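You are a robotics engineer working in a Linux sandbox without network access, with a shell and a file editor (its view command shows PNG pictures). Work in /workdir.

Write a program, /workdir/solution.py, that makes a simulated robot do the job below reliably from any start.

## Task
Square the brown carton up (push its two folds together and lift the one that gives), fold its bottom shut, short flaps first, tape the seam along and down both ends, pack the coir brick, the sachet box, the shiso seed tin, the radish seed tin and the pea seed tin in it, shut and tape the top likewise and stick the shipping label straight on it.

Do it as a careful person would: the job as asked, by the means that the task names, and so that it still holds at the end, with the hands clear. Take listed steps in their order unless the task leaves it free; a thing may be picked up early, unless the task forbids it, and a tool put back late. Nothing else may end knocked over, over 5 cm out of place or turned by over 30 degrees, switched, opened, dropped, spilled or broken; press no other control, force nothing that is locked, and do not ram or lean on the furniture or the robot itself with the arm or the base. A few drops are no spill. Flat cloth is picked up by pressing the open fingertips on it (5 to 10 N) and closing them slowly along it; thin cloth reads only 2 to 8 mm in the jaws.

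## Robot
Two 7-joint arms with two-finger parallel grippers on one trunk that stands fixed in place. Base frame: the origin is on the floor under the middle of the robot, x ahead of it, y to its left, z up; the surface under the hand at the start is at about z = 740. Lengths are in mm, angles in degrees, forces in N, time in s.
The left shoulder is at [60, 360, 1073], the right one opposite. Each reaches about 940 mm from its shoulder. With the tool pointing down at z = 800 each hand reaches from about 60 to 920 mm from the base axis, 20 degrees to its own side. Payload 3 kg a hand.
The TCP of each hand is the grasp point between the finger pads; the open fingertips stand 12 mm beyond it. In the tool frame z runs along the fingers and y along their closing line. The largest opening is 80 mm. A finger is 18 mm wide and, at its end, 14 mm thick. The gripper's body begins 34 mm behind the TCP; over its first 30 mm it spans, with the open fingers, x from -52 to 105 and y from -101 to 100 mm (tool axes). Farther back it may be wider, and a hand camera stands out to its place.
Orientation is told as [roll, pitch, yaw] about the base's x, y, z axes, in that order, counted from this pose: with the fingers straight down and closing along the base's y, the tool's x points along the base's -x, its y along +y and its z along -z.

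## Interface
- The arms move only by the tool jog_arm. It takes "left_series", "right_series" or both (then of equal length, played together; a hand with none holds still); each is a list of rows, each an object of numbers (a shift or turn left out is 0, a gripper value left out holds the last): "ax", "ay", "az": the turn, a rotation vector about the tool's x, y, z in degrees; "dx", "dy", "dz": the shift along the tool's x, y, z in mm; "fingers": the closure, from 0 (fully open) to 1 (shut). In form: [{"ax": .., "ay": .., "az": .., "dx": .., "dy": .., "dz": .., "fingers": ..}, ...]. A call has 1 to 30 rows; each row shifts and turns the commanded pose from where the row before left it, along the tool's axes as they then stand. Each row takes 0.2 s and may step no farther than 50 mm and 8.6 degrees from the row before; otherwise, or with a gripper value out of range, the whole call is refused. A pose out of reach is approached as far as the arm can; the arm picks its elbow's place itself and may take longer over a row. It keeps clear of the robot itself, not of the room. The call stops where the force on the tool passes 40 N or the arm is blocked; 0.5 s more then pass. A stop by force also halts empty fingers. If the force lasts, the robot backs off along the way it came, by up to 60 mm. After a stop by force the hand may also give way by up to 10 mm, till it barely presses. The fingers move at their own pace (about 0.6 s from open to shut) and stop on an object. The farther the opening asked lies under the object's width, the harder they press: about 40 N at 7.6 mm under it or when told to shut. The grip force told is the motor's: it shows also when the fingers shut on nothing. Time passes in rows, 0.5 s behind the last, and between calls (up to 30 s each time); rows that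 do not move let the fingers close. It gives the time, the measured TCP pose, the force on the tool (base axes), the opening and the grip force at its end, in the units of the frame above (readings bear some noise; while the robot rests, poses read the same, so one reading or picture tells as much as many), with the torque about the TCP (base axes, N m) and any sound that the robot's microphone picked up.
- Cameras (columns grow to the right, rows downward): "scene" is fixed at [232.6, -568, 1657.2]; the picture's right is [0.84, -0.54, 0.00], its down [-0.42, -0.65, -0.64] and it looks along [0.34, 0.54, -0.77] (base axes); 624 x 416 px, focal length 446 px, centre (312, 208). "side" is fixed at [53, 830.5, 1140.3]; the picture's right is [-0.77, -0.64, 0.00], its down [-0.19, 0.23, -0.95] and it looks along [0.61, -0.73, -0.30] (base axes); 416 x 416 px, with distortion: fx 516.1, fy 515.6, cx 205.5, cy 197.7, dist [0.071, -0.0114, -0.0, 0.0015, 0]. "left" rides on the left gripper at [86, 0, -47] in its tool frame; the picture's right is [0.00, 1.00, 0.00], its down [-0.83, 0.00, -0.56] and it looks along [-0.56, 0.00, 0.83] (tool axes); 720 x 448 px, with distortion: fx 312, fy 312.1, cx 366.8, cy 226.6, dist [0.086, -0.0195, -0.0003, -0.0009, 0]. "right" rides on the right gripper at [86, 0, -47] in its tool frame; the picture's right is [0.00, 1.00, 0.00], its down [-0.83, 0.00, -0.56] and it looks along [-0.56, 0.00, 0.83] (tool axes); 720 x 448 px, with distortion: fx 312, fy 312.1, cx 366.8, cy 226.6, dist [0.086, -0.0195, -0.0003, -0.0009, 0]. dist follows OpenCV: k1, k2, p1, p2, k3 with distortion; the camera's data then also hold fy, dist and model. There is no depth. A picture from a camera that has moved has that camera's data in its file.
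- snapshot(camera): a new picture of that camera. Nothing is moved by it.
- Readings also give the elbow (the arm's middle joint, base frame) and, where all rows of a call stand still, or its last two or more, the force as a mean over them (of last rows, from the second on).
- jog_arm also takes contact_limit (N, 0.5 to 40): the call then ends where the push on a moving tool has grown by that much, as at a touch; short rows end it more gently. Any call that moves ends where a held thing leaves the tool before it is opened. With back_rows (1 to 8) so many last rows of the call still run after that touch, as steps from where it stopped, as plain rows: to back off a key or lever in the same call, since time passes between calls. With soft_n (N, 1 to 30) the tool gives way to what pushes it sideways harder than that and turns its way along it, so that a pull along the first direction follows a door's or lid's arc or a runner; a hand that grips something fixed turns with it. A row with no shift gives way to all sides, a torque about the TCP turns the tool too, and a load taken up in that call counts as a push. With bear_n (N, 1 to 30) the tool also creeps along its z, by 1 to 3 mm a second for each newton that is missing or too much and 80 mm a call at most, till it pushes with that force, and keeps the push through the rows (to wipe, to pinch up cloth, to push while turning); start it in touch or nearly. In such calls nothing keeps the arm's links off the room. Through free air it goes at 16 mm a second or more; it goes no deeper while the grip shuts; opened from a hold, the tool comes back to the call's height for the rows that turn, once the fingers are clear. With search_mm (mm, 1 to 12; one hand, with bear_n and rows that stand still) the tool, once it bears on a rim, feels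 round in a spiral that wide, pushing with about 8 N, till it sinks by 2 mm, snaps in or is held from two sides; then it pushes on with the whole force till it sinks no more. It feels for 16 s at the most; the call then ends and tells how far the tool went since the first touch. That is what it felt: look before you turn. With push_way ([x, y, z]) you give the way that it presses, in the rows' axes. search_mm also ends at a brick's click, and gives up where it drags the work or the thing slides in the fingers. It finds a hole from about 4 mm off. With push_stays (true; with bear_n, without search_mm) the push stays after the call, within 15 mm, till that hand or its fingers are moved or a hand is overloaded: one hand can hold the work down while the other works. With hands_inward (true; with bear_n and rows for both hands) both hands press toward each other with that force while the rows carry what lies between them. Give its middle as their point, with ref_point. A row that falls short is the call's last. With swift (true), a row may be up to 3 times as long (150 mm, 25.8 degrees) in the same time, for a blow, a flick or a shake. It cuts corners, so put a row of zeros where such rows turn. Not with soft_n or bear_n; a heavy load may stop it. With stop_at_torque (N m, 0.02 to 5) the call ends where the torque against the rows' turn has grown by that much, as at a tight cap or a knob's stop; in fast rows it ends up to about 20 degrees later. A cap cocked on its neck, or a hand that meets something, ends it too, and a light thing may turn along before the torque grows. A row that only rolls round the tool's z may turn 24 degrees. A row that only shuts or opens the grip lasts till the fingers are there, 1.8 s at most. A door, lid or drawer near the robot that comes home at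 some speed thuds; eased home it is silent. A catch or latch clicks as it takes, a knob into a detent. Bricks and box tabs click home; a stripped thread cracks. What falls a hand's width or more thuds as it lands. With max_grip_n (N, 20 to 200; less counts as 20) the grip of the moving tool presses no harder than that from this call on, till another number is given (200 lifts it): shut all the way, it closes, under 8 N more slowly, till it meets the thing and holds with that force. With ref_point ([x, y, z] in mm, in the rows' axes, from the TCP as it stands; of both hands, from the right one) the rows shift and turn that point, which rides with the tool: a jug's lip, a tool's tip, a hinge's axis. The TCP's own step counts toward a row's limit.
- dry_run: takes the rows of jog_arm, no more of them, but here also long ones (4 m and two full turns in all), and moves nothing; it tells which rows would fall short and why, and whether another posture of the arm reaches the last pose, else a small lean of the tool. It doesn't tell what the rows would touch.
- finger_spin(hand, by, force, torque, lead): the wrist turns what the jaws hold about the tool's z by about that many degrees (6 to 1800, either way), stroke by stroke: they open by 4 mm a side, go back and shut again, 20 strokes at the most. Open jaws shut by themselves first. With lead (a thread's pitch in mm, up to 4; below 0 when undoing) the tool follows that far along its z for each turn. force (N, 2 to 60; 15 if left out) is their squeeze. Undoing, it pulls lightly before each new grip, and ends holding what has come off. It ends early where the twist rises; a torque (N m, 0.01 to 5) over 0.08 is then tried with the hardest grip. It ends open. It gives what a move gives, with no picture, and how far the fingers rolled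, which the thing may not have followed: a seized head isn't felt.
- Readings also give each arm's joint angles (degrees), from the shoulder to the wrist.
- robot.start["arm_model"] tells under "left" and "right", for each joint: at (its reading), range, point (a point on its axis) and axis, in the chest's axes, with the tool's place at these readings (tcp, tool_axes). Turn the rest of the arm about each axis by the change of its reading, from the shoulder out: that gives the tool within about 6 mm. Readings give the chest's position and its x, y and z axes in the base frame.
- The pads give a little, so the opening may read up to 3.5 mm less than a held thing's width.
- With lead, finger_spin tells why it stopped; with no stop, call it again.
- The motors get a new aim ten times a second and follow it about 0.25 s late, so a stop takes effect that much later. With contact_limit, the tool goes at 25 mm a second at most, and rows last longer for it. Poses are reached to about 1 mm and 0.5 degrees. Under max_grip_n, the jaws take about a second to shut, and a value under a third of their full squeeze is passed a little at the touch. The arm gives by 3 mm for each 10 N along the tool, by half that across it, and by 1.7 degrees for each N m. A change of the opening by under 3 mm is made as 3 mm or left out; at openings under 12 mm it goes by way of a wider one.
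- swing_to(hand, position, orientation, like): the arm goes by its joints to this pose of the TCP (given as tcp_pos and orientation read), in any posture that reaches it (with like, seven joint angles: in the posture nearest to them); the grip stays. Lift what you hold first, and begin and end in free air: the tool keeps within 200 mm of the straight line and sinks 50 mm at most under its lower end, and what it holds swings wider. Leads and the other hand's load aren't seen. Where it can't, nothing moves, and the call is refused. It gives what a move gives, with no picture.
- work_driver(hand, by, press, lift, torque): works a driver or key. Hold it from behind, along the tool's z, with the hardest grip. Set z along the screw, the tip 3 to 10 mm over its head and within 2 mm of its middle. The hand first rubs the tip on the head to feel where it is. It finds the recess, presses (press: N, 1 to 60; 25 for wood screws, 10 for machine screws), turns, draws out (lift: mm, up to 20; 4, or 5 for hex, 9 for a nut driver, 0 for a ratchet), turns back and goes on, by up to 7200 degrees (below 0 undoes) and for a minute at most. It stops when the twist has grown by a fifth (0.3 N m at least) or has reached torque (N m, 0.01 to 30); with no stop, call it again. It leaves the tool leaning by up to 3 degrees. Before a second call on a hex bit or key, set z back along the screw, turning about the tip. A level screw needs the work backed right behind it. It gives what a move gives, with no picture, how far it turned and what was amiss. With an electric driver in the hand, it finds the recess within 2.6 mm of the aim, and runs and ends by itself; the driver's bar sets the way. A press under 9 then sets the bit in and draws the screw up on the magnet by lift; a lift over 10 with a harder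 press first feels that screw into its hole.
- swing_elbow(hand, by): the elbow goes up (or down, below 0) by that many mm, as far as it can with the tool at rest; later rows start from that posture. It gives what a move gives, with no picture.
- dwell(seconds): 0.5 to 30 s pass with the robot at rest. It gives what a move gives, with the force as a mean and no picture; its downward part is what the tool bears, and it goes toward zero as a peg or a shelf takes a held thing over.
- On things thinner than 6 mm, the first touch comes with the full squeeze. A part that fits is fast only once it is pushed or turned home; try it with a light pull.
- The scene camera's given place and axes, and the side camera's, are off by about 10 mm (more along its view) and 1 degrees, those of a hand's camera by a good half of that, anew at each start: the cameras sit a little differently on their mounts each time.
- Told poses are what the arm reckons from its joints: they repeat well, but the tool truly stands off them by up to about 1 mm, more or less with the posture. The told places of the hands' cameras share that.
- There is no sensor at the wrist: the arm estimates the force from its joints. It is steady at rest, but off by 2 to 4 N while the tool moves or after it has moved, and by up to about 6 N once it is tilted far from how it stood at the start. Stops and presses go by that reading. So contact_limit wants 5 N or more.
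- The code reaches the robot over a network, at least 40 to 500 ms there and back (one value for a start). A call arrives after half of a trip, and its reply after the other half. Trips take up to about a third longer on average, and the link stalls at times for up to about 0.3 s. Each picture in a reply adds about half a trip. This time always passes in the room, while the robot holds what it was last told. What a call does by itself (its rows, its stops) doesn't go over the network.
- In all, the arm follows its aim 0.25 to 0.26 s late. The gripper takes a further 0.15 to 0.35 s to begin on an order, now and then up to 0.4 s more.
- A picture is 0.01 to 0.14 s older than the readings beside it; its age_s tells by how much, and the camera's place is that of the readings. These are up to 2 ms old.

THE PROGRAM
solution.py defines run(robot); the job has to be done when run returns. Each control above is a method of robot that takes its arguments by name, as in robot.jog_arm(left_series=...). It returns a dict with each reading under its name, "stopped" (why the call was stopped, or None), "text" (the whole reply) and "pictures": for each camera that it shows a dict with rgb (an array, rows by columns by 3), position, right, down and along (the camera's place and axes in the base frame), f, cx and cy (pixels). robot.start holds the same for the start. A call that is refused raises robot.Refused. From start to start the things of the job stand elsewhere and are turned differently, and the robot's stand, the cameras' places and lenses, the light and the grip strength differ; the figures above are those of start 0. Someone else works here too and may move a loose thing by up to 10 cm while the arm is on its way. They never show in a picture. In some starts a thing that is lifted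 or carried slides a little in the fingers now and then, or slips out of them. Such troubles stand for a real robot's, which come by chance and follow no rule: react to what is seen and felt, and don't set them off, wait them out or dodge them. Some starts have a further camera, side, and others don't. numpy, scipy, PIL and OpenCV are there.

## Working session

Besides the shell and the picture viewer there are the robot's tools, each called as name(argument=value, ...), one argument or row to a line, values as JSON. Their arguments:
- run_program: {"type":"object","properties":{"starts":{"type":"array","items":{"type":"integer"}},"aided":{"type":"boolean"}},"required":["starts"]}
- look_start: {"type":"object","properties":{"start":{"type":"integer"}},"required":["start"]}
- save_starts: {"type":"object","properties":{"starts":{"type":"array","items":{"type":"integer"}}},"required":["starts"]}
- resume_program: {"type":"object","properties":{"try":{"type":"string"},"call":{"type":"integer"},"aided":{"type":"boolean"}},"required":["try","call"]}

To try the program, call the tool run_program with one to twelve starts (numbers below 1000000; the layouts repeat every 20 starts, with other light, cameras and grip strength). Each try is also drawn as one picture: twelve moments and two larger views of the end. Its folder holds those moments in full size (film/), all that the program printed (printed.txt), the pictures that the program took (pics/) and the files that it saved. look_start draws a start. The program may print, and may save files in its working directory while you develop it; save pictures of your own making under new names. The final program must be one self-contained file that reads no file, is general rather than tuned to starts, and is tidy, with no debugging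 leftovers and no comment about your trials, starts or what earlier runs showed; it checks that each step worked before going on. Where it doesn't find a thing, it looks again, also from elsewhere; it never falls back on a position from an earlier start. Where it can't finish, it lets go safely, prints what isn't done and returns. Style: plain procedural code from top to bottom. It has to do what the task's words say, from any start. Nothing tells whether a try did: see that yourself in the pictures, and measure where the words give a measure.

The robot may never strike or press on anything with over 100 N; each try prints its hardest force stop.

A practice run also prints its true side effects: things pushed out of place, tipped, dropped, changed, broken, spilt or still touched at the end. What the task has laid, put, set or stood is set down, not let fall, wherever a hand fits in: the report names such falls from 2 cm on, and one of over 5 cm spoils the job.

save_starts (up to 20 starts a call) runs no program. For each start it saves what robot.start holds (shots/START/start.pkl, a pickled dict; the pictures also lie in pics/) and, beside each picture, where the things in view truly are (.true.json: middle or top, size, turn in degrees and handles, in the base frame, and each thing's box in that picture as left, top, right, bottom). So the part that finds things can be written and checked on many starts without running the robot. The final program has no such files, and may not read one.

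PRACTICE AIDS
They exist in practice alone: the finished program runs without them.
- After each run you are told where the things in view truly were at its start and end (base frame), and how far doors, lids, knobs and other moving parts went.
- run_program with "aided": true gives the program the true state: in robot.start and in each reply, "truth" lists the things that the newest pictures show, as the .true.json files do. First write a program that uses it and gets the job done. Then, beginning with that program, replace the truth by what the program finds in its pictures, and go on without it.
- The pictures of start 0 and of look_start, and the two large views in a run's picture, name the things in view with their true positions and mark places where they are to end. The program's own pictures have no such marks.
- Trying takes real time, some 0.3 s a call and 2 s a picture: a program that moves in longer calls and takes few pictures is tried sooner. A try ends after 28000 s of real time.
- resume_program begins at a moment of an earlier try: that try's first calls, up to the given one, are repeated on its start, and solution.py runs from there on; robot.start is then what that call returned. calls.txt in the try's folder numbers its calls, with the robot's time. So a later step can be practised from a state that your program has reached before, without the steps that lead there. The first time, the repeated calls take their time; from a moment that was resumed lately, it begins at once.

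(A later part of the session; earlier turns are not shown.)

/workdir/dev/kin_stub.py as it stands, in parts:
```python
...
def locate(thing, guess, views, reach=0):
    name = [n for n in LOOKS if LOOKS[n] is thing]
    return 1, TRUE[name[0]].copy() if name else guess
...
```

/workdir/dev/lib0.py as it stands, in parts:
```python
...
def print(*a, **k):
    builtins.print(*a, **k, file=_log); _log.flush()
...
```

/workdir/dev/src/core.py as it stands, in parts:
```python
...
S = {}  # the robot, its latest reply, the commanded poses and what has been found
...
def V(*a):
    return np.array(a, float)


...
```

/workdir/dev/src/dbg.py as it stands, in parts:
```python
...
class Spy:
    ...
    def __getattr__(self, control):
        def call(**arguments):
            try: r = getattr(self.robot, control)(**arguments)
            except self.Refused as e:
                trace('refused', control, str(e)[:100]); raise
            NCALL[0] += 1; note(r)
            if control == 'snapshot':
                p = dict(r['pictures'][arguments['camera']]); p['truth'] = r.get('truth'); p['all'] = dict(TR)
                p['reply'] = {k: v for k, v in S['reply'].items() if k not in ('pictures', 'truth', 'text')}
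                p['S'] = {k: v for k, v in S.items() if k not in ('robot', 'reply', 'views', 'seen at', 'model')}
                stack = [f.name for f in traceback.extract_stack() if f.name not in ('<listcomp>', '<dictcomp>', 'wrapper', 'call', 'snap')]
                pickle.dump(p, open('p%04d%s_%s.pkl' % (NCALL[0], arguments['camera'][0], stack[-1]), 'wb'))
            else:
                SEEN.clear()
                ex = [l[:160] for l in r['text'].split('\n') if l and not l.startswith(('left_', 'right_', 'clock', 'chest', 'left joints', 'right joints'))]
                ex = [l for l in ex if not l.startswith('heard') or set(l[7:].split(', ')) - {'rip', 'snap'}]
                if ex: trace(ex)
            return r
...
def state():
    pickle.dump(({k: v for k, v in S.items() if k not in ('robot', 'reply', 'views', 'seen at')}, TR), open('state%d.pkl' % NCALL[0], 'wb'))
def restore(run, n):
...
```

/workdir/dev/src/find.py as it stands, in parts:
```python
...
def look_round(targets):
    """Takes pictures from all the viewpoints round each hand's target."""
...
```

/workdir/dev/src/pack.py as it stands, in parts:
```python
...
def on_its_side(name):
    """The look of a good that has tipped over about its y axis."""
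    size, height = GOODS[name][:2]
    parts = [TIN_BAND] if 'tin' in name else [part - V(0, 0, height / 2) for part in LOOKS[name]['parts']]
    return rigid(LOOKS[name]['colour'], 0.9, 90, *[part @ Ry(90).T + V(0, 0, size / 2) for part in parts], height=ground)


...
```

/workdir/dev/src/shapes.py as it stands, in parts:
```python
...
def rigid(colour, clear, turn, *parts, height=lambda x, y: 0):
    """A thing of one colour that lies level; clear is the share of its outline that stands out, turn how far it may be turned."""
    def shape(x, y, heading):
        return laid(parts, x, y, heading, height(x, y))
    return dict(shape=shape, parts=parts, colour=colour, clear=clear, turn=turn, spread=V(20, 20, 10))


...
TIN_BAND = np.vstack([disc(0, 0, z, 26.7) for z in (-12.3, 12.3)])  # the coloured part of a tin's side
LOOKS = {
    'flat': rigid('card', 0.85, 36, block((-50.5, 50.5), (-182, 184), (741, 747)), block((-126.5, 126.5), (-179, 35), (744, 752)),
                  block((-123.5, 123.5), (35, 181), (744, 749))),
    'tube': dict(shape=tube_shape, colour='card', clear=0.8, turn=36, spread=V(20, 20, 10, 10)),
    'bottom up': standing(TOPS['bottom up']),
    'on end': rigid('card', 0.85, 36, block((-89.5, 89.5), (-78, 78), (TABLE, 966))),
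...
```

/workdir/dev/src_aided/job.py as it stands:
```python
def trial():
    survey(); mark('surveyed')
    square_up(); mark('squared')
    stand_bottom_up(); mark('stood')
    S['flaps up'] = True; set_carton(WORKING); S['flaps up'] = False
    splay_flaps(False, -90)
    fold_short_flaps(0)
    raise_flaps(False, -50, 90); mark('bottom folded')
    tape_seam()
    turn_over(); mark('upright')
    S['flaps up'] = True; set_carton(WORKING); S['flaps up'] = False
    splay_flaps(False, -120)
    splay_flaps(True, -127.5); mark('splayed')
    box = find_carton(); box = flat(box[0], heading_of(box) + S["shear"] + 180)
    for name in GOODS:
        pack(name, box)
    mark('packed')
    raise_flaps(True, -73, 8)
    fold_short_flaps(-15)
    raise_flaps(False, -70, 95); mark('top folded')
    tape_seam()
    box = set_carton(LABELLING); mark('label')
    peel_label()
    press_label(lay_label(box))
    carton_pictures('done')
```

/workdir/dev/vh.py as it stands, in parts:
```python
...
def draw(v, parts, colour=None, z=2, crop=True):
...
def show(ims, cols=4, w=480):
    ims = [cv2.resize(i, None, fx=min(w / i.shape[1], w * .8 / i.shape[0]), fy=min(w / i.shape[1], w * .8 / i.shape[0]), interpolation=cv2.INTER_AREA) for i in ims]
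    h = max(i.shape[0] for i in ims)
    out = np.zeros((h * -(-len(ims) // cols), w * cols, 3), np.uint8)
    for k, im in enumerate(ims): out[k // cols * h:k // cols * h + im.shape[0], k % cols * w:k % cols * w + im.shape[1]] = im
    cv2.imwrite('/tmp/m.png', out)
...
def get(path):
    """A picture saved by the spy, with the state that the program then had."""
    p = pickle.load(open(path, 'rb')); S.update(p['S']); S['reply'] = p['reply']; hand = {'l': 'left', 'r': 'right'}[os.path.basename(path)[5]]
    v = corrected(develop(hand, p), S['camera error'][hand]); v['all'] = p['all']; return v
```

```bash
cd /workdir/dev/src; cat hold.py square.py carry.py flaps.py
```

```text
# ---------------------------------------------------------------- taking, putting back and trying again

def take(hand, name, pick, size):
    """Lowers an open hand round a thing of this size, grips it and lifts it a little."""
    go(hand, raised(pick, 45))
    go(hand, pick, mm=7)
    set_opening([hand], 0)
    settle()
    S['held'][hand], S['way back'][hand] = name, [pick]
    if abs(width(hand) - size) > 5:
        raise Trouble('the %s hand missed its grip on the %s' % (hand, name))
    go(hand, raised(pick, 20), mm=8)


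def follow(hand, way):
    """Carries a thing through these poses, and notes them as the way back."""
    for pose in way:
        go(hand, pose, mm=28, deg=6)
        S['way back'][hand].append(pose)


def release(hand, opening):
    set_opening([hand], opening)
    S['held'][hand], S['load'][hand] = None, []


def put_back(hand):
    """Takes a thing back along the way it came, lowers it till it rests, and lets go."""
    pick, *way = S['way back'][hand]
    go(hand, *way[::-1], raised(pick, 18), mm=30, deg=6)
    go(hand, pick, mm=3, contact_limit=12)
    release(hand, min(width(hand) + 22, 80))
    go(hand, raised(pick, 45), *way[:1])


def let_go():
    """Sets down what the hands carry and draws them back. Notes where a thing has left the fingers."""
    for hand in HANDS:
        S[hand] = pose_of(hand)
        if S['held'][hand] and width(hand) < 10:
            S['at'][S['held'][hand]][:2] = S[hand][0][:2]
            S['astray'].add(S['held'][hand])
            release(hand, 0)
    if S['carrying']:
        S['carrying'] = False
        with suppress(Trouble):
            both([[raised(S[hand], -150) for hand in HANDS]], mm=4, contact_limit=10)
    for hand in [hand for hand in HANDS[::-1] if S[hand][0][2] < 1050 or S['held'][hand]]:
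        with suppress(Trouble):
            go(hand, raised(S[hand], 40) if S['held'][hand] else shifted(S[hand], -35 * S[hand][1][:, 2]), mm=12)
        with suppress(Trouble):
            go(hand, raised(S[hand], max(1000 - S[hand][0][2], 0)), mm=15)
    for hand in HANDS:
        if S['held'][hand]:
            with suppress(Trouble):
                put_back(hand)


def achieve(done, action):
    """Repeats an action, letting go after any trouble, till the look at its result is satisfied."""
    trouble = Trouble('it did not work out in four tries')
    for attempt in range(5):
        try:
            if done():
                return
            if attempt < 4:
                action()
        except Trouble as latest:
            trouble = latest
            let_go()
    raise Failure(trouble)


# ---------------------------------------------------------------- squaring the carton

def on_folds(sheet, long_slope, short_slope, crease_y, crease_z, squeeze):
    """Both hands' poses with a finger's side on each fold, the two lower walls sloping up from the crease between them."""
    angle = long_slope + short_slope
    gap = 3 * sind(angle / 2) - 1 - squeeze
    overlap = np.interp(angle, [45, 90], [7, 16])
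    left = V(0, crease_y + 220 * cosd(long_slope) + gap, crease_z + 220 * sind(long_slope))
    right = V(0, crease_y - 150 * cosd(short_slope) - gap, crease_z + 150 * sind(short_slope))
    leans = min(np.interp(angle, [20, 70], [0, 12]), 41 - short_slope), max(-3, long_slope - 41)
    return [within(sheet, place(Rx(lean) @ Rz(-90 * side) @ DOWN, V(-9, 0, 12 - overlap), fold))
            for lean, side, fold in zip(leans, (1, -1), (left, right))]


def opened_by(sheet, angle):
    long_slope = np.interp(angle, [2, 12, 25, 45, 135], [2, 11, 20, 30, 85])
    return on_folds(sheet, long_slope, angle - long_slope, np.interp(angle, [20, 60], [-35, 90]), np.interp(angle, [12, 25], [9, 16]),
                    np.interp(angle, [6, 12, 20, 30, 45], [8, 6, 4, 3, 2]))


def on_sheet(sheet, up):
    return [within(sheet, place(Rx(5 * side) @ Rz(-90 * side) @ DOWN, V(0, 0, 12), V(0, 105 * side, up))) for side in (1, -1)]


def gap_to_board(at):
    """The mm that the flat carton's left fold, and the fingers beside it, keep from the picking board."""
    return off_board(at + np.vstack([block((-38, -31, -24, 24, 31, 38), (210,), (0,)), block(range(-125, 126, 5), (185,), (0,))])).min()


def squaring_place():
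    """The place for the flat carton that leaves room for a hand beside the gun, and the most for one beside the board."""
    y, feeder = within(lying_at(S['at']['tape gun']), flat(ROLL, 0))[0][1] + 272, S['at']['label'][0]
    places = [V(x, y, TABLE) for x in np.clip(np.arange(feeder - 110, feeder + 16, 3), 425, 620)]
    return max(places, key=lambda at: min(gap_to_board(at), 12) - 0.02 * abs(at[0] - S['spot'][0]))


def lies_straight():
    sheet, goal = find_carton(), squaring_place()
    return abs(sheet[0][1] - goal[1]) < 5 and abs(sheet[0][0] - goal[0]) < np.clip(gap_to_board(goal), 6, 25) and abs(S['heading']) < 3


def lay_sheet_straight():
    """Slides the flat carton to the squaring place under the fingertips of both hands. Its fold eases the board out of the way."""
    sheet, goal = raised(find_carton(), TABLE), flat(squaring_place(), 0)
    beyond = shifted(goal, V(0, 30 * (gap_to_board(goal[0]) < -2), 0))
    way = [on_sheet(between(sheet, beyond, t), 7.5) for t in fractions(sheet, beyond, 15, 3)] + [on_sheet(goal, 7.5)]
    ready_both([on_sheet(sheet, 200), on_sheet(sheet, 7)] + way[::3])
    make_sure_of_carton()
    both([on_sheet(sheet, 22)], opening=48)
    both([on_sheet(sheet, 7.5)], mm=2)
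    both(way, mm=8)
    both([on_sheet(goal, 30), on_sheet(goal, 200)], mm=25)
    S.update(centre=goal[0] * V(1, 1, 0), heading=0)


def square_up():
    """Pushes the two folds together, lifts the one that gives and opens the carton past square, so that it stays a tube."""
    achieve(lies_straight, lay_sheet_straight)
    sheet = raised(find_carton(), TABLE)
    beside = [on_folds(sheet, 0.5, 0.5, -35, up, -7) for up in (200, 60, 22, 8.5)]
    opening = [opened_by(sheet, angle) for angle in [3, 4.5, 6, 8, 10, 12, 14.5, 17, 20, 23, 26, *range(30, 131, 5)]]
    easing = [on_folds(sheet, 82, 48 - 26 * t, 90, 16 - 4 * t, 2) for t in np.linspace(0, 1, 7)[1:]]
    ready_both(beside[::3] + opening[::5] + easing[1::2])
    make_sure_of_carton()
    both(beside[1:3], opening=48)
    both(beside[3:], mm=2.5)
    both([on_folds(sheet, 0.5, 0.5, -35, 8.5, 8)], mm=3)
    both(opening, mm=8)
    act('dwell', seconds=3)
    both(easing, mm=8)
    left = sheet[1] @ V(0, 1, 0)
    both([(S['left'], shifted(S['right'], -25 * left))], mm=2)
    both([(shifted(S['left'], 55 * left), S['right'])], mm=5)
    both([(shifted(S['left'], 60 * left + V(0, 0, 60)), shifted(S['right'], -100 * left + V(0, 0, 230)))])
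    S.update(centre=S['centre'] + 45 * left, skew=15)


# ---------------------------------------------------------------- moving the carton between both hands

WORKING, LABELLING = -50, 30  # the carton's headings while it is folded, packed and taped, and while it is labelled


def clamp(centre, heading, roll, gap, tilt):
    """Both hands' poses with their fingertips gap mm off the carton's long walls, round a place. At roll 0 the cameras are underneath."""
    pair = []
    for side in (1, -1):
        R = Rz(heading) @ Ry(roll) @ frame(V(0, -side * cosd(tilt), -sind(tilt)), V(0, 0, -1))
        pair.append(place(R, V(0, 0, 12), centre + Rz(heading) @ V(0, side * (HALF_WIDTH + gap + 9 * abs(sind(tilt))), 0)))
    return pair


def clamp_way(stations, tilt):
    """Clamp poses in short steps through a list of (centre, heading, roll, gap)."""
    way = []
    for a, b in zip(stations, stations[1:]):
        count = int(max(np.linalg.norm(b[0] - a[0]) / 20, abs(b[1] - a[1]) / 5, abs(b[2] - a[2]) / 5, abs(b[3] - a[3]) / 3, 1))
        way += [clamp(*(u + (v - u) * (k + 1) / count for u, v in zip(a, b)), tilt) for k in range(count)]
    return way


def clear_of(station, up, by, tilt):
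    centre, heading, roll, gap = station
    return clamp(centre + V(0, 0, up), heading, roll, gap + by, tilt)


def carry(stations, tilt=0, slack=0):
    """Takes the carton between the fingertips of both hands and carries it through a list of (grip centre, heading, roll).

    The hands are slack mm farther apart at the first station."""
    stations = [(*station, -2.5 + slack * (k == 0)) for k, station in enumerate(stations)]
    first, last, way = stations[0], stations[-1], clamp_way(stations, tilt)
    before = [clear_of(first, 120, 90, tilt), clear_of(first, 0, 40, tilt), clear_of(first, 0, 0, tilt)]
    after = [clear_of(last, 0, 12, tilt), clear_of(last, 70, 40, tilt), clear_of(last, 1000 - last[0][2], 90, tilt)]
    ready_both(before + way[::3] + after)
    make_sure_of_carton()
    both(before[1:2], opening=64)
    both(before[2:], mm=4)
    settle()
    S['carrying'] = True
    both(way[:-1], mm=20, deg=5)
    both(way[-1:], mm=3)
    S['carrying'] = False
    both(after[:1], mm=5)
    both(after[1:])


def stand_bottom_up():
    """Straightens the tube, whose bottom faces the robot, and tips it on to its top flaps at the work spot."""
    tube, heading, slope = find_carton(), S['heading'], np.tan(np.radians(S['skew']))
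    leaning, straight = (within(tube, flat(V(0, y, 900), 0))[0] for y in (0, -160 * slope))
    end = S['spot'] + V(46.5, 0, 0)
    carry([(leaning, heading, 90), (straight, heading, 90), (straight + V(0, 0, 60), heading, 90), (end + V(-15, 0, 955), 0, 135),
           (end + V(0, 0, 900), 0, 180), (end + V(0, 0, 875), 0, 180), (end + V(0, 0, 865), 0, 180)], slack=39 * abs(slope) + 2)
    S.update(centre=S['spot'], heading=0, skew=0)


def stand_on_end():
    """Tips the carton from its top flaps on to an end wall."""
    set_carton(0)
    grip, heading, spot = within(find_carton(), flat(V(-46, 0, 892), 0))[0], S['heading'], S['spot']
    carry([(grip, heading, 0), (grip + V(0, 0, 70), heading, 10), (spot + V(-15, 10, 980), 0, 45), (spot + V(10, 20, 945), 0, 80),
           (spot + V(15, 20, 912), 0, 90), (spot + V(15, 20, 900), 0, 90)])
    S.update(centre=spot + V(-40, 20, 0), heading=0)


def stand_upright():
    """Tips the carton from its end wall on to its taped bottom."""
    grip, heading, spot = within(find_carton(), flat(V(-8, 0, 900), 0))[0], S['heading'], S['spot']
    carry([(grip, heading, 90), (grip + V(6, 0, 35), heading, 100), (spot + V(0, 10, 935), 0, 135), (spot + V(35, 0, 880), 0, 165),
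           (spot + V(46, 0, 850), 0, 176), (spot + V(46, 0, 837), 0, 180), (spot + V(46, 0, 825), 0, 180)], tilt=-12)
    S.update(centre=spot, heading=0)


def swivel(heading, ends=0):
    """Slides the carton to the work spot and turns it to a heading, between the sides of both hands' fingers.

    They hold its long walls, or its ends if the hands are turned on it by 90 degrees either way."""
    find_carton()
    stiff = S['form'] == 'upright' or S['flaps'][SHORT].min() > 55
    gap = (HALF_LENGTH - HALF_WIDTH) * bool(ends) - 4.5 * stiff
    tilt, depth = (55, 14) if S['flaps'][LONG].min() < 20 else (78, 28)
    height = V(0, 0, S['top'] - depth)
    first, last = (S['centre'] + height, S['heading'] + ends, 0, gap), (S['spot'] + height, heading + ends, 0, gap)
    way = clamp_way([first, last], tilt)
    before = [clear_of(first, 110, 42, tilt - 8), clear_of(first, 0, 19, tilt), clear_of(first, 0, 0, tilt)]
    after = [clear_of(last, 0, 19, tilt), clear_of(last, 110, 42, tilt - 8)]
    ready_both(before + way[::3] + after)
    make_sure_of_carton()
    both(before[1:2], opening=56 if ends else 80, mm=20)
    both(before[2:], mm=4)
    both(way, mm=15, deg=5)
    both(after[:1], mm=5)
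    both(after[1:])
    S.update(centre=S['spot'], heading=nearest(heading, -5, 180))


def errors(heading):
    """How far the carton is from the work spot, lengthwise and crosswise, and from a heading."""
    find_carton()
    return abs(Rz(-S['heading']) @ (S['centre'] - S['spot']) + V(0, 0, S['heading'] - heading))


def set_carton(heading):
    """Brings the carton to the work spot and a heading. Fingers slip along its walls, so it is pushed lengthwise by its ends."""
    tolerance = V(14, 14, 4) if heading == WORKING else V(30, 30, 4)

    def shift():
        lengthwise, _, turn = errors(WORKING)
        if lengthwise < tolerance[0]:
            swivel(heading)
        else:
            swivel(WORKING, ends=90 * (turn < 15))

    achieve(lambda: (errors(heading) < tolerance).all(), shift)


def turn_carton_round():
    """Turns the shut carton end for end."""
    set_carton(WORKING + 90)
    swivel(WORKING + 180, ends=-90)


# ---------------------------------------------------------------- flaps

LONG, SHORT = slice(0, 2), slice(2, 4)  # a flap's angle is 0 where it stands straight up and 90 where it is shut


def flaps(pair):
    find_carton()
    return S['flaps'][pair]


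def on_flaps(pair, angle, reach, lean, face=1, off=(0, 0)):
    """Both hands' poses with a fingertip on each flap of a pair, reach mm from its hinge, or off that outward and upward.

    The fingers are on the flaps' outer faces, or with face -1 on their inner ones. The hands lean and their cameras face outward."""
    poses, up = [], V(0, 0, 1)
    for side in (1, -1):
        out = side * (V(-1, 0, 0) if pair is SHORT else V(0, 1, 0))
        hinge = (112 * out + (S['top'] - 5.75) * up if pair is SHORT else 77 * out + (S['top'] - 1.75) * up) + off[0] * out + off[1] * up
        R = frame(-out * sind(lean) - up * cosd(lean), out)
        along, normal = up * cosd(angle) - out * sind(angle), face * (out * cosd(angle) + up * sind(angle))
        if face == 1 and angle < -lean:
            pose = place(R, V(-10.75, 0, reach - 63), hinge + 75 * along)
        else:
            pose = place(R, V(0, 0, 12), hinge + reach * along + (1.75 + 9 * abs(R[:, 0] @ normal)) * normal)
        poses.append(within(flat(S['centre'], S['heading']), pose))
    return poses


def work_flaps(before, stroke, after):
    ready_both(before + stroke[::3] + after)
    make_sure_of_carton()
    both(before[1:], opening=0, mm=15)
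    both(stroke, mm=8)
    act('dwell', seconds=3)
    both(after, mm=15)


def splay_flaps(pair, to):
    """Bends two flaps outward from inside. They spring back by two fifths of the way."""
    work_flaps([on_flaps(pair, 0, reach, 12, -1, (-8, 0)) for reach in (105, 60)],
               [on_flaps(pair, angle, 60, np.interp(angle, [-40, 0], [0, 12]), -1) for angle in np.arange(0, to - 1, -7.5)],
               [on_flaps(pair, to * share, 60, 0, -1) for share in (0.85, 0.7, 0.5)] + [on_flaps(pair, -60, 60, 0, -1, (10, 80))])
    S['flaps'][pair] = 0.56 * to


def raise_flaps(pair, to):
    """Bends two splayed flaps up and inward."""
    start, lean = min(flaps(pair).min() - 2, -30), 30 * (pair is LONG)
    stroke = [on_flaps(pair, angle, np.interp(angle, [-75, -30, 30, 90], [50, 60, 60, 42]), np.interp(angle, [-50, 60], [0, lean]))
              for angle in np.arange(to, start, -7.5)[::-1]]
    work_flaps([on_flaps(pair, start, 50, 0, 1, off) for off in ((20, 70), (14, 0))], stroke,
               [on_flaps(pair, to * share, 55, lean * 5 / 6) for share in (0.75, 0.4)] + [on_flaps(pair, to * 0.3, 60, lean * 2 / 3, 1, (25, 90))])
    S['flaps'][pair] = 0.65 * to - 17


def fold_short_flaps():
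    """Folds the short flaps far into the carton, so that they spring back no farther than level."""
    start = min(flaps(SHORT).min(), 0)
    stroke = [on_flaps(SHORT, angle, np.interp(angle, [30, 90, 150], [60, 44, 35]), 14) for angle in np.arange(155, start - 1, -7.75)[::-1]]
    work_flaps([on_flaps(SHORT, start, 60, 14, 1, off) for off in ((12, 50), (12, 0))], stroke,
               stroke[-2:-12:-3] + [on_flaps(SHORT, 70, 50, 14, 1, (10, 90))])
    S['flaps'][SHORT] = 88


def fold_shut():
    """Folds the short flaps in, then the long ones over them."""
    achieve(lambda: flaps(SHORT).min() > 55, fold_short_flaps)
    achieve(lambda: flaps(LONG).min() > 28, lambda: raise_flaps(LONG, 90 if S['form'] == 'bottom up' else 95))


def fold_bottom():
    set_carton(WORKING)
    achieve(lambda: flaps(LONG).max() < -35, lambda: splay_flaps(LONG, -90))
    fold_shut()


def open_top():
    set_carton(WORKING)
    achieve(lambda: flaps(LONG).max() < -55, lambda: splay_flaps(LONG, -120))
    achieve(lambda: flaps(SHORT).max() < -58, lambda: splay_flaps(SHORT, -127.5))


def fold_top():
    achieve(lambda: flaps(SHORT).min() > -30, lambda: raise_flaps(SHORT, 8))
    fold_shut()
```

```bash
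cd /workdir/dev/src; cat tape.py label.py job.py; cat ../vh.py
```

```text
# ---------------------------------------------------------------- taping

# The gun's axes: x from the handle to the head, z up as it lies on the table.
ROLL, ROLLER = V(36, 9.5, 0), V(141, -50, 0)
TAIL = (V(-128, -18, 2), Ry(20) @ DOWN)
GRIP = (V(-44, -18, 3), Ry(-30) @ Rz(180) @ DOWN)
ON_ITS_HEAD = np.column_stack([V(0, 0, -1), V(1, 0, 0), V(0, -1, 0)])


def on_gun(figures, grip):
    return within(lying_at(figures, GUN_MIDDLE), grip)


def gun_at(box, x, z, lean):
    """The right hand's pose with the gun's roller over the carton's middle line and the handle leaning outward."""
    G = Ry(lean) @ ON_ITS_HEAD
    return within(box, within((V(x, 0, z) - G @ ROLLER, G), GRIP))


def clear_of_feeder(gun, margin):
    """The nearest place for the gun at which the hand that takes it keeps off the label and its feeder."""
    for step in range(13):
        moved = gun + V(-3 * step, 4 * step, np.clip(-gun[2], -2 * step, 2 * step))
        x, y = on_gun(moved, flat(V(-44, -120, 0), 0))[0][:2] - S['at']['label'][:2] + V(margin, -margin)
        if y > 68 or x < -62 or (y > 50 and x < -38):
            break
    return moved


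def drag_gun(to):
    """Slides the gun over the table by the end of its handle."""
    last = on_gun(to, TAIL)
    way = approach('right', 'tape gun', 44, lambda gun: [raised(on_gun(gun, TAIL), up) for up in (250, 170, 50, 0)] + [last, raised(last, 100)])
    go('right', way[2])
    go('right', way[3], mm=10)
    set_opening(['right'], 0)
    go('right', last, mm=8, deg=3)
    set_opening(['right'], 44)
    go('right', raised(last, 50), raised(last, 170))
    was = S['at']['tape gun']
    find('right', 'tape gun', to, [snap('right')])
    S['gun shifted by'] = S['gun shifted by'] + S['at']['tape gun'] - was


def gun_is_free():
    return np.array_equal(clear_of_feeder(S['at']['tape gun'], -1), S['at']['tape gun'])


def return_gun():
    achieve(lambda: np.linalg.norm(S['gun shifted by'][:2]) < 30, lambda: drag_gun(S['at']['tape gun'] - S['gun shifted by']))


def feel_for(pose_at, toward):
    """Closes the gap between the roller and the carton till the gun pushes on it, and by 3 mm more. Gives the gap reached."""
    for i, gap in enumerate(np.arange(9, -13, -1.5)):
        go('right', *[pose_at(gap)] * 4, mm=5)
        if i == 1:
            free = force('right')
        if i > 1 and (free - force('right')) @ toward > 2.5:
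            go('right', pose_at(gap - 3), mm=2)
            settle()
            return gap - 3
    raise Trouble('the roller touched nothing')


def roll_tape(box):
    """Rolls tape on to the end wall, from below up to its edge, and on along the seam past its middle."""
    top, wall = S['top'], HALF_LENGTH + 12
    go('right', gun_at(box, 140, top - 30, 48), mm=10)
    x = wall + feel_for(lambda gap: gun_at(box, wall + gap, top - 30, 48), box[1] @ V(-1, 0, 0))
    go('right', gun_at(box, x, top - 56, 48), mm=5)
    go('right', gun_at(box, x, top - 2, 48), mm=5)
    go('right', gun_at(box, x + 13, top + 5, 48), gun_at(box, wall, top + 28, 34), gun_at(box, 105, top + 28, 20), mm=10, deg=4)
    z = top + 12 + feel_for(lambda gap: gun_at(box, 105, top + 12 + gap, 20), V(0, 0, -1))
    go('right', gun_at(box, 110, z, 20), gun_at(box, -10, z, 20), mm=6)
    go('right', gun_at(box, -5, top + 40, 20), gun_at(box, 100, top + 60, 30), mm=15, deg=4)


def tape_half():
    """Holds the flaps shut with the left hand and tapes the half of the seam that lies to the right, and its end wall."""
    achieve(gun_is_free, lambda: drag_gun(clear_of_feeder(S['at']['tape gun'], 3)))
    set_carton(WORKING)
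    box, top = find_carton(), S['top']
    hold = within(box, place(Ry(-10) @ DOWN, V(9, 0, 12), V(-50, 0, top)))
    ready('left', [raised(hold, 120), raised(hold, -8)])
    make_sure_of_carton()
    go('left', raised(hold, 80), raised(hold, 20), opening=80, mm=8)
    go('left', raised(hold, -7.5), opening=64, mm=4)
    S['flaps'][LONG] = 90

    def way_for(gun):
        pick = on_gun(gun, GRIP)
        out = shifted(pick, V(max(455 - pick[0][0], 0), 0, 0))  # nearer than this, the arm cannot fold to pass its shoulder
        there = [pick, raised(out, 100), (V(box[0][0] + 50, gun[1] - 60, 1030), Rz(-90) @ GRIP[1]), gun_at(box, 170, top + 10, 48)]
        stroke = [gun_at(box, x, top + z, lean) for x, z, lean in ((130, -56, 48), (130, 0, 48), (105, 12, 20), (-10, 12, 20), (100, 60, 30))]
        return [raised(out, 250), raised(out, 110)] + there + stroke + there[::-1]

    S['load']['right'] = [GRIP[1].T @ (at - GRIP[0]) for at in (V(36, 10, 0), V(115, -35, 0))]
    pick, *to_carton = approach('right', 'tape gun', 44, way_for)[2:6]
    if not gun_is_free():
        raise Trouble('the gun lies too near the feeder')
    take('right', 'tape gun', pick, 22)
    follow('right', to_carton)
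    roll_tape(box)
    put_back('right')
    go('left', raised(hold, 30), mm=8)
    go('left', raised(hold, 120))


def taped_share(line, views):
    """The share of a line on the carton, given in its axes, that shows redder than the card to either side."""
    points = S['centre'] + (line[:, None] + np.outer((-44, -34, -17, -8, 44, 34, 17, 8), (0, 1, 0))) @ Rz(S['heading']).T
    colours = np.log(np.maximum([sample(cv2.GaussianBlur(view['rgb'], (0, 0), 0.8), project(view, points)) for view in views], 1))
    redness = (colours[..., 0] - colours[..., 1]).reshape(len(views), -1, 2, 2).mean(3)
    return ((redness[..., 1] - redness[..., 0]).max(0) > 0.04).mean()


def half_is_taped():
    return (flaps(LONG).min() > 60 and taped_share(block(range(0, 101, 10), (0,), (S['top'],)), S['views']) > 0.9
            and taped_share(block((HALF_LENGTH,), (0,), S['top'] - V(10, 20, 30, 40)), S['views'][1:]) > 0.7)


def bare_half_is_next():
    find_carton()
    right, left = (taped_share(block(side * np.arange(30, 101, 10), (0,), (S['top'],)), S['views']) for side in (1, -1))
    return left > right


def tape_seam():
    achieve(half_is_taped, tape_half)
    achieve(bare_half_is_next, turn_carton_round)
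    achieve(half_is_taped, tape_half)


# ---------------------------------------------------------------- labelling

def pinch(label, along, up, back=0, slide=(0, 0, 0)):
    """The right hand's pose with its fingertips over and under a label's near end, which slopes up toward the hand.

    slide tells how the label has slid and turned in the fingers."""
    turn = Rz(-slide[2])
    hand = place(turn @ Rz(35) @ frame(V(1, 0, 0), V(0, 1, 0)), V(0, 0, 12 + back), V(41, 0, 0) - turn @ V(41 + slide[0], slide[1], 0))
    return within(label, within((V(along, 0, up), Ry(45)), hand))


def dab(label, along, across, up, lean=0):
    """The left hand's pose with its fingertips over a place on the label, leaning away from the right hand."""
    R = Rz(35) @ frame(V(-sind(lean), 0, -cosd(lean)), V(1, 0, 0))
    return within(label, place(R, V(0, 0, 12), V(along, across, up + 9 * sind(lean))))


def peel_label():
    """Lifts the label's free end with one finger, pinches it and peels it off the feeder."""
    def way_for(figures):
        label = lying_at(figures, FEEDER_TOP)
        way = [pinch(label, *at) for at in ((-31, 150, 40), (-31, 120, 40), (-31, -1, 40), (-31, -1), (-29, 22), (-29, 70), (-29, 150))]
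        return way + [shifted(way[-1], V(0, 400, 0))]

    withdraw(*HANDS)
    way = approach('right', 'label', None, way_for)
    go('right', way[2], opening=34)
    go('right', way[3], mm=8)
    go('right', way[4], mm=3)
    set_opening(['right'], 0)
    S['pinching'] = True
    settle()
    go('right', way[5], mm=5)
    go('right', way[6])


def slide_of_label(patch, along, up):
    """Sees with the left hand's camera how the label, pinched over this place, lies in the right hand."""
    at, axes = within(patch, flat(V(along, 0, up), 0))
    held = dict(LOOKS['label'], spread=V(8, 8, 10, 4), shape=lambda x, y, heading, slope: [laid([LABEL], 41 + x, y, heading)[0] @ (axes @ Ry(slope)).T + at])
    for pose in (dab(patch, 95, 0, 150, 20), dab(patch, 130, 30, 170, 30)):
        ready('left', [pose, dab(patch, 34, 0, 0, 20)])
        settle()
        quality, figures = locate(held, V(0, 0, 0, 53), [snap('left')], 20)
        if quality > 0.5:
            return figures[:3]
    S['pinching'] = False
    raise Trouble('the label is not in the fingers')


def lay_label(patch):
    """Lays the label on the carton, pins it there with the left hand and draws the right hand's fingers off it."""
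    arc = [(50 - 85 * cosd(slope), 85 * sind(slope)) for slope in (53, 46, 39, 32, 28)]
    first = pinch(patch, *arc[0])
    ready('right', [raised(first, 90)] + [pinch(patch, *at) for at in arc] + [pinch(patch, *arc[-1], 40)])
    go('right', raised(first, 30), mm=20)
    slide = slide_of_label(patch, arc[0][0], arc[0][1] + 30)
    go('right', raised(pinch(patch, *arc[0], 0, slide), 10), mm=10, deg=4)
    go('right', *[pinch(patch, *at, 0, slide) for at in arc], mm=3)
    go('left', dab(patch, 80, 0, 110, 20), dab(patch, 40, 0, 25, 20), opening=0, mm=20)
    go('left', dab(patch, 36, 0, -3, 20), mm=3)
    set_opening(['right'], 14)
    S['pinching'] = False
    go('right', pinch(patch, *arc[-1], 40, slide), mm=3)
    go('right', raised(S['right'], 100))
    withdraw('right')
    go('left', dab(patch, 36, 0, 15, 20), mm=8)


def label_patch():
    return within(find_carton(), flat(V(0, -34, S['top'] - 0.5), 0))


def stick_label():
    """Takes the label to the carton and dabs it down all over with the left hand's fingertips."""
    set_carton(LABELLING)
    patch = label_patch()
    if not S['pinching']:
        peel_label()
    lay_label(patch)
    for along in (36, 12, -12, -36):
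        for across in (0, -24, 24):
            go('left', dab(patch, along, across, 6), mm=15)
            go('left', *[dab(patch, along, across, -2.5)] * 2, mm=2.2)
            go('left', dab(patch, along, across, 8), mm=8)
    go('left', dab(patch, 0, 0, 120))


def is_labelled():
    patch = label_patch()
    quality, figures = locate(rigid('white', 0.95, 24, LABEL + V(0, 0, S['top'])), V(*patch[0][:2], S['heading']), S['views'], 40)
    return quality > FITS and abs(figures[2] - S['heading']) < 5


# ---------------------------------------------------------------- the job

def make_up_carton():
    achieve(lambda: 'spot' in S, survey)
    achieve(lambda: has_form('tube'), square_up)
    achieve(lambda: has_form('bottom up'), stand_bottom_up)


def turn_carton_over():
    achieve(lambda: has_form('on end'), stand_on_end)
    achieve(lambda: has_form('upright'), stand_upright)
    open_top()


def label_carton():
    achieve(is_labelled, stick_label)


STEPS = [('squaring the carton', make_up_carton), ('folding its bottom', fold_bottom), ('taping its bottom', tape_seam),
         ('turning it over', turn_carton_over), ('packing the goods', pack_goods), ('folding its top', fold_top), ('taping its top', tape_seam),
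         ('sticking the label on', label_carton), ('putting the gun back', return_gun)]


def begin(robot):
    S.clear()
    S.update(robot=robot, reply=robot.start, model=robot.start['arm_model'], chest=V(*robot.start['chest position']), shelf=515, grey={},
             form='flat', centre=V(520, 0, 0), heading=10, skew=0, flaps=np.zeros(4), carrying=False, pinching=False, packed=set(), astray=set(), upturned={})
    S.update({'seen at': None, 'gun shifted by': np.zeros(3), 'held': dict.fromkeys(HANDS), 'way back': {}, 'load': {hand: [] for hand in HANDS}})
    for hand in HANDS:
        S[hand] = pose_of(hand)


def run(robot):
    begin(robot)
    for number, (_, step) in enumerate(STEPS):
        try:
            step()
        except (Trouble, Failure) as reason:
            print('Stopped, because %s. Not done: %s.' % (reason, ', '.join(what for what, _ in STEPS[number:])))
            return
    print('The carton is packed, taped and labelled.')
import warnings; warnings.filterwarnings('ignore')
# offline vision harness
import os; os.environ['OMP_NUM_THREADS']='1'; os.environ['OPENBLAS_NUM_THREADS']='1'
import pickle, glob, sys, time
for _f in ('core', 'see', 'fit', 'shapes', 'find', 'tape', 'pack', 'label'):
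    if os.path.exists('/workdir/dev/src/%s.py' % _f): exec(compile(open('/workdir/dev/src/%s.py' % _f).read(), _f, 'exec'))
cv2.setNumThreads(1)
np.set_printoptions(precision=1, suppress=True, linewidth=200)
def trace(*a): pass
S['at'] = {}; S['camera error'] = {h: np.zeros(6) for h in HANDS}; S['grey'] = {h: np.ones(3) for h in HANDS}
def load(path, hand=None):
    p = pickle.load(open(path, 'rb'))
    st = p['state']
    hand = min(HANDS, key=lambda h: np.linalg.norm(st[h][0] + st[h][1] @ V(86, 0, -47) - p['position']))
    name = os.path.basename(path)
    w = p.get('opening')
    if w is None:
        w = 80 if name.startswith(('sv', 'label')) else 44 if name.startswith('gunnear') else 22 if name.startswith(('grip', 'near', 'back')) else 52 if name.startswith(('held', 'in')) else 70
        if name.startswith(('box', 'done')) and p['rgb'][370:400, 350:385].mean() < 0.45 * np.median(p['rgb'][:100, 300:420]): w = 0
    S['reply'] = {hand + '_tcp_pos': st[hand][0], hand + '_orientation': Rot.from_matrix(st[hand][1] @ DOWN).as_euler('xyz', degrees=True), hand + '_gripper_width': w}
    v = corrected(develop(hand, p), S['camera error'][hand]); v['truth'] = {t['name']: t for t in p['truth'] or []}; v['all'] = p['all']; v['state'] = st; v['path'] = path
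    return v
def use(run):
    c = pickle.load(open(run + '/cal2.pkl', 'rb')); S['camera error'] = c['camera error']; S['grey'] = c['grey']
SURVEYS = sorted(glob.glob('/workdir/runs/09[67]_start1??'))
FULL = sorted(glob.glob('/workdir/runs/09[45]_start*'))
def draw(v, parts, colour=None, z=2, crop=True):
    im = np.clip(v['rgb'] / S['grey'][v['hand']] * 110, 0, 255).astype(np.uint8)[:, :, ::-1]
    im = cv2.resize(im, None, fx=z, fy=z, interpolation=cv2.INTER_CUBIC)
    b, n, px, ok, _ = edges(parts, v, colour, 3)
    P = project(v, b @ np.concatenate(parts))
    for p, q, o in zip(P, px, ok):
        good = o > 0 and np.linalg.norm(p - q) < 1.3
        cv2.circle(im, tuple(np.int32((p + .5) * z - .5 + .5)), 1, (0, 255, 0) if good else (255, 0, 255), -1)
    if crop and len(P):
        lo = np.maximum(P.min(0) - 25, 0).astype(int) * z; hi = (P.max(0) + 25).astype(int) * z
        im = im[lo[1]:hi[1], lo[0]:hi[0]]
    return im
def show(ims, cols=4, w=480):
    ims = [cv2.resize(i, None, fx=min(w / i.shape[1], w * .8 / i.shape[0]), fy=min(w / i.shape[1], w * .8 / i.shape[0]), interpolation=cv2.INTER_AREA) for i in ims]
    h = max(i.shape[0] for i in ims)
    out = np.zeros((h * -(-len(ims) // cols), w * cols, 3), np.uint8)
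    for k, im in enumerate(ims): out[k // cols * h:k // cols * h + im.shape[0], k % cols * w:k % cols * w + im.shape[1]] = im
    cv2.imwrite('/tmp/m.png', out)
def tp(t, off=0): return V(*t['centre'][:2], t['yaw'] + off)
HALF_LENGTH, HALF_WIDTH, BOTTOM_UP, UPRIGHT = 113.75, 78.5, 918.75, 845.5
def carton_truth(v):
    A, st = v['all'], v['state']; c = A['brown carton']; h = nearest(c['yaw'], st['heading'], 180)
    p = V(*c['centre'][:2], 0); side = np.sign((Rz(h).T @ (p - st['centre']))[1]); ctr = p - Rz(h) @ V(0, side * 77, 0); shear = 0
    for wn in ('right', 'left'):
        o = Rz(h).T @ (V(*A['brown carton %s wall' % wn]['centre'][:2], 0) - ctr)
        if abs(abs(o[0]) - 112) < 8 and abs(o[1]) < 3 and 'brown carton %s wall' % wn in v['truth2']:
            d = o[0] - np.sign(o[0]) * 112; ctr = ctr + Rz(h) @ V(d, 0, 0); shear = -np.degrees(d / 77 * side); break
    which = 'bottom' if st['top'] > 900 else 'top'; fl = [np.nan] * 4
    for wn in ('front', 'back', 'left', 'right'):
        n = 'brown carton %s %s flap' % (wn, which); t = A.get(n)
        if t and n in v['truth2']:
            o = Rz(h).T @ (V(*t['centre'][:2], 0) - ctr)
            fl[(0 if o[1] > 0 else 1) if wn in ('front', 'back') else (2 if o[0] < 0 else 3)] = t['now']
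    return np.r_[ctr[:2], h, shear, fl]
def pair(f):
    vs = [load(f), load(f[:-5] + 'r.pkl')]; vs[1]['truth2'] = {**vs[0]['truth'], **vs[1]['truth']}; S['top'] = vs[1]['state']['top']
    return vs

def get(path):
    """A picture saved by the spy, with the state that the program then had."""
    p = pickle.load(open(path, 'rb')); S.update(p['S']); S['reply'] = p['reply']; hand = {'l': 'left', 'r': 'right'}[os.path.basename(path)[5]]
    v = corrected(develop(hand, p), S['camera error'][hand]); v['all'] = p['all']; return v
```

```bash
cd /workdir/dev; sed -i "s/('robot', 'reply', 'views', 'seen at', 'model')/('robot', 'reply', 'views', 'seen at', 'model', 'upturned')/; s/('robot', 'reply', 'views', 'seen at')}, TR)/('robot', 'reply', 'views', 'seen at', 'upturned')}, TR)/" src/dbg.py; grep -c upturned src/dbg.py; ls /workdir/runs/106_start30/*look_round.pkl; tail -20 /workdir/runs/106_start30/log.txt | cut -c1-260
cat > /tmp/ly.py <<'E'
import sys; sys.path.insert(0,'/workdir/dev')
exec(open('/workdir/dev/vh.py').read())
fs = sorted(glob.glob('/workdir/runs/106_start30/*look_round.pkl'))[-5:]
vs = [get(f) for f in fs]
name='radish seed tin'; print(vs[-1]['all'][name], S['at'][name])
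ud = rigid(LOOKS[name]['colour'], 0.33, 0, TIN_BAND + V(0, 0, 25.3), height=ground)
ims=[]
for look in (LOOKS[name], on_its_side(name), ud):
    q,f = locate(look, S['at'][name], vs, 250); print(round(q,2), round(q*look['clear'],2), f)
    ims += [draw(v, look['shape'](*f), look['colour'], 3) for v in vs]
show(ims, 5, 300)
E
python3 /tmp/ly.py
```

```text
2
/workdir/runs/106_start30/p0017l_look_round.pkl
/workdir/runs/106_start30/p0019l_look_round.pkl
/workdir/runs/106_start30/p0021l_look_round.pkl
/workdir/runs/106_start30/p0023l_look_round.pkl
/workdir/runs/106_start30/p0025l_look_round.pkl
/workdir/runs/106_start30/p0096l_look_round.pkl
/workdir/runs/106_start30/p0098l_look_round.pkl
/workdir/runs/106_start30/p0100l_look_round.pkl
/workdir/runs/106_start30/p0102l_look_round.pkl
/workdir/runs/106_start30/p0104l_look_round.pkl
#54 pack radish seed tin t=927
 #61 carton upright [599.3 118.4 -50.3   0.  -63.1 -67.  -71.6 -70. ] true [540.0, 69.0, 792.0] 130.0/90 baT=-66 frT=-67 leT=-72 riT=-72
 #66 found radish seed tin q 1.11 [600.9 536.5 -78. ] err [0.9 0.5 0. ]
 #78 {'name': 'radish seed tin', 'centre': [645.0, 471.0, 773.0], 'size': [54.0, 54.0, 40.0], 'yaw': 98.0, 'tilt': 88, 'foot_top_z': [737.0, 809.0]}
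 #78 TROUBLE staged [('pack', 1354), ('once', 1633)] L [650. 470. 920.] [-0.4  1.   3.6] R [ 579. -112. 1075.] [1.1 0.7 0.2]
#79 let_go t=964
#82 look_for_stray radish seed tin t=967
 #89 in carton False [('coir', [25.0, 25.0, 763.0], 5), ('sach', [-31.0, 32.0, 762.0], 7), ('shis', [-22.0, -48.0, 766.0], 6)]
#104 pack radish seed tin t=997
#104 CRASH     pack(name)
    ~~~~^^^^^^
  File "solution.py", line 1565, in wrapper
    trace(name, *[x for x in a if isinstance(x, (str, int, float, slice))], 't=%.0f' % S['reply']['clock']); state(); DEPTH[0] += 1
                                                                                                             ~~~~~^^
  File "solution.py", line 1553, in state
    pickle.dump(({k: v for k, v in S.items() if k not in ('robot', 'reply', 'views', 'seen at')}, TR), open('state%d.pkl' % NCALL[0], 'wb'))
    ~~~~~~~~~~~^^^^^^^^^^^^^^^^^^^^^^^^^^^^^^^^^^^^^^^^^^^^^^^^^^^^^^^^^^^^^^^^^^^^^^^^^^^^^^^^^^^^^^^^^^^^^^^^^^^^^^^^^^^^^^^^^^^^^^^^^^^^^
AttributeError: Can't get local object 'rigid.<locals>.shape'

#104 END t=997 cpu 11
{'name': 'radish seed tin', 'centre': [645.0, 471.0, 773.0], 'size': [54.0, 54.0, 40.0], 'yaw': 98.0, 'tilt': 88, 'foot_top_z': [737.0, 809.0]} [650.9 469.9 -78. ]
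0.25 0.23 [643.3 471.2 -78.6]
0.59 0.53 [ 649.9  470.4 -169.6]
1.07 0.35 [644.5 469.7 -79.8]
```

View /tmp/m.png

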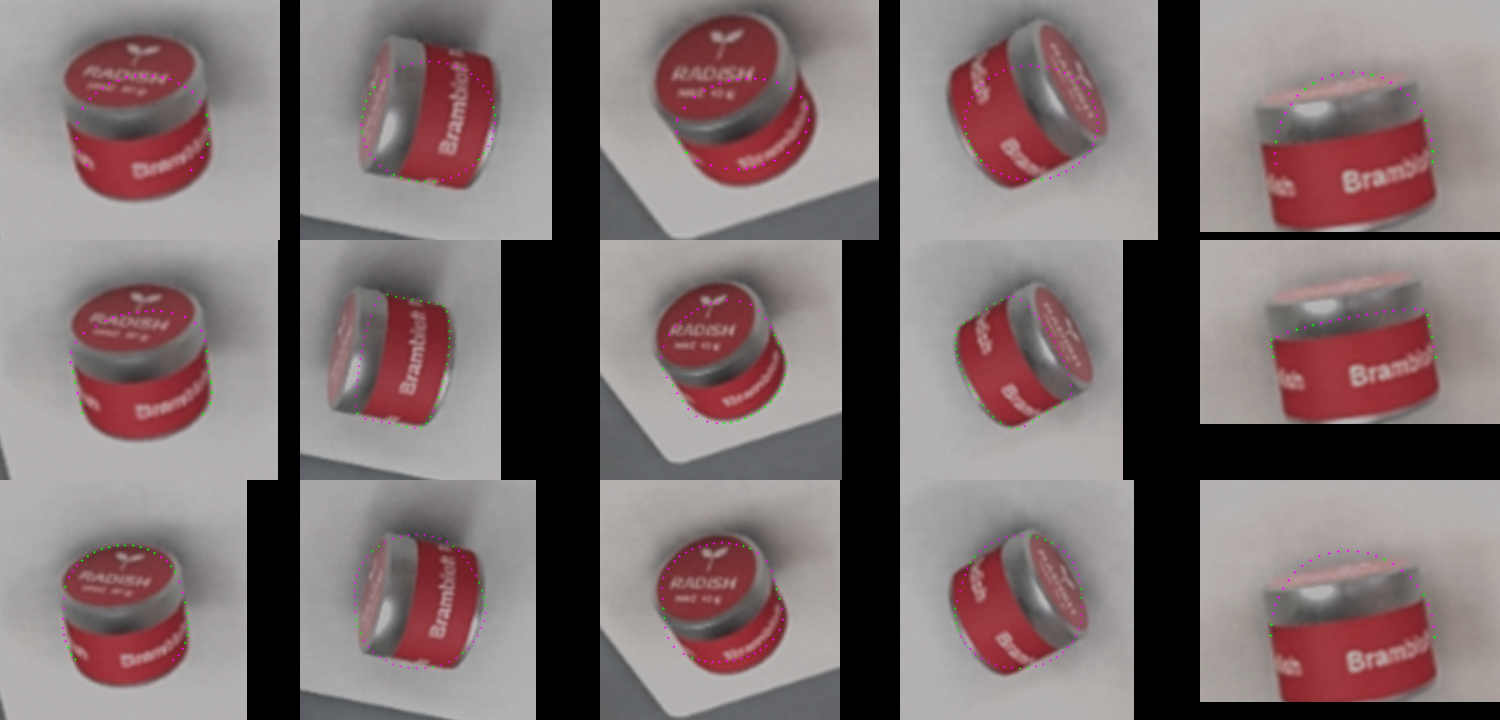

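```bash
cd /workdir/dev; cat > /tmp/ly.py <<'E'
import sys; sys.path.insert(0,'/workdir/dev')
exec(open('/workdir/dev/vh.py').read())
S['upturned']={}
for run in sorted(glob.glob('/workdir/runs/10[3-6]_start30')):
  F = sorted(glob.glob(run+'/*look_round.pkl'))
  for k in range(0,len(F),5):
    try: vs = [get(f) for f in F[k:k+5]]
    except Exception as e: continue
    for name in ('radish seed tin','shiso seed tin'):
        t = vs[-1]['all'].get(name)
        if not t or t['centre'][1]<200: continue
        ud = rigid(LOOKS[name]['colour'], 0.33, 0, TIN_BAND + V(0, 0, 25.3), height=ground)
        print(run[-11:], k, name, t['centre'], t['tilt'], end=' ')
        for look in (LOOKS[name], on_its_side(name), ud):
            q,f = locate(look, S['at'][name], vs, 250); print(round(q*look['clear'],2), f[:2].round(), end=' ')
        print()
E
python3 /tmp/ly.py
```

```text
105_start30 0 radish seed tin [601.0, 539.0, 766.0] 0 0.98 [601. 538.] 0.4 [605. 542.] 0.65 [601. 538.] 
105_start30 0 shiso seed tin [593.0, 485.0, 766.0] 180 0.12 [581. 481.] 0.17 [586. 478.] 0.29 [592. 485.] 
105_start30 5 radish seed tin [601.0, 539.0, 766.0] 0 0.97 [601. 538.] 0.43 [606. 542.] 0.64 [601. 538.] 
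105_start30 5 shiso seed tin [593.0, 485.0, 766.0] 180 0.11 [581. 481.] 0.14 [587. 485.] 0.29 [592. 484.] 
105_start30 10 radish seed tin [601.0, 539.0, 766.0] 0 0.97 [601. 538.] 0.4 [606. 542.] 0.63 [601. 538.] 
105_start30 10 shiso seed tin [593.0, 485.0, 766.0] 180 0.11 [581. 481.] 0.15 [587. 485.] 0.29 [592. 484.] 
105_start30 15 radish seed tin [601.0, 539.0, 766.0] 0 0.96 [601. 538.] 0.38 [606. 542.] 0.65 [601. 538.] 
105_start30 15 shiso seed tin [593.0, 485.0, 766.0] 180 0.12 [580. 481.] 0.17 [587. 482.] 0.3 [592. 485.] 
105_start30 20 radish seed tin [601.0, 539.0, 766.0] 0 0.98 [601. 538.] 0.4 [606. 542.] 0.62 [601. 538.] 
105_start30 20 shiso seed tin [593.0, 485.0, 766.0] 180 0.12 [590. 471.] 0.16 [586. 480.] 0.3 [592. 485.] 
105_start30 25 radish seed tin [601.0, 539.0, 766.0] 0 0.97 [601. 539.] 0.42 [606. 542.] 0.65 [601. 539.] 
105_start30 25 shiso seed tin [593.0, 485.0, 766.0] 180 0.12 [580. 481.] 0.15 [586. 480.] 0.29 [593. 485.] 
105_start30 30 radish seed tin [601.0, 539.0, 766.0] 0 0.96 [601. 538.] 0.4 [606. 542.] 0.63 [601. 538.] 
105_start30 30 shiso seed tin [593.0, 485.0, 766.0] 180 0.12 [580. 481.] 0.17 [586. 480.] 0.29 [592. 485.] 
105_start30 35 radish seed tin [601.0, 539.0, 766.0] 0 0.96 [601. 538.] 0.42 [606. 542.] 0.61 [601. 538.] 
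105_start30 35 shiso seed tin [593.0, 485.0, 766.0] 180 0.12 [580. 481.] 0.16 [586. 478.] 0.29 [592. 485.] 
106_start30 0 radish seed tin [600.0, 536.0, 766.0] 0 0.99 [601. 536.] 0.39 [606. 540.] 0.59 [601. 536.] 
106_start30 0 shiso seed tin [691.0, 553.0, 766.0] 0 0.89 [691. 553.] 0.4 [694. 552.] 0.57 [692. 553.] 
106_start30 5 radish seed tin [645.0, 471.0, 773.0] 88 0.23 [643. 471.] 0.53 [650. 470.] 0.35 [645. 470.] 
```

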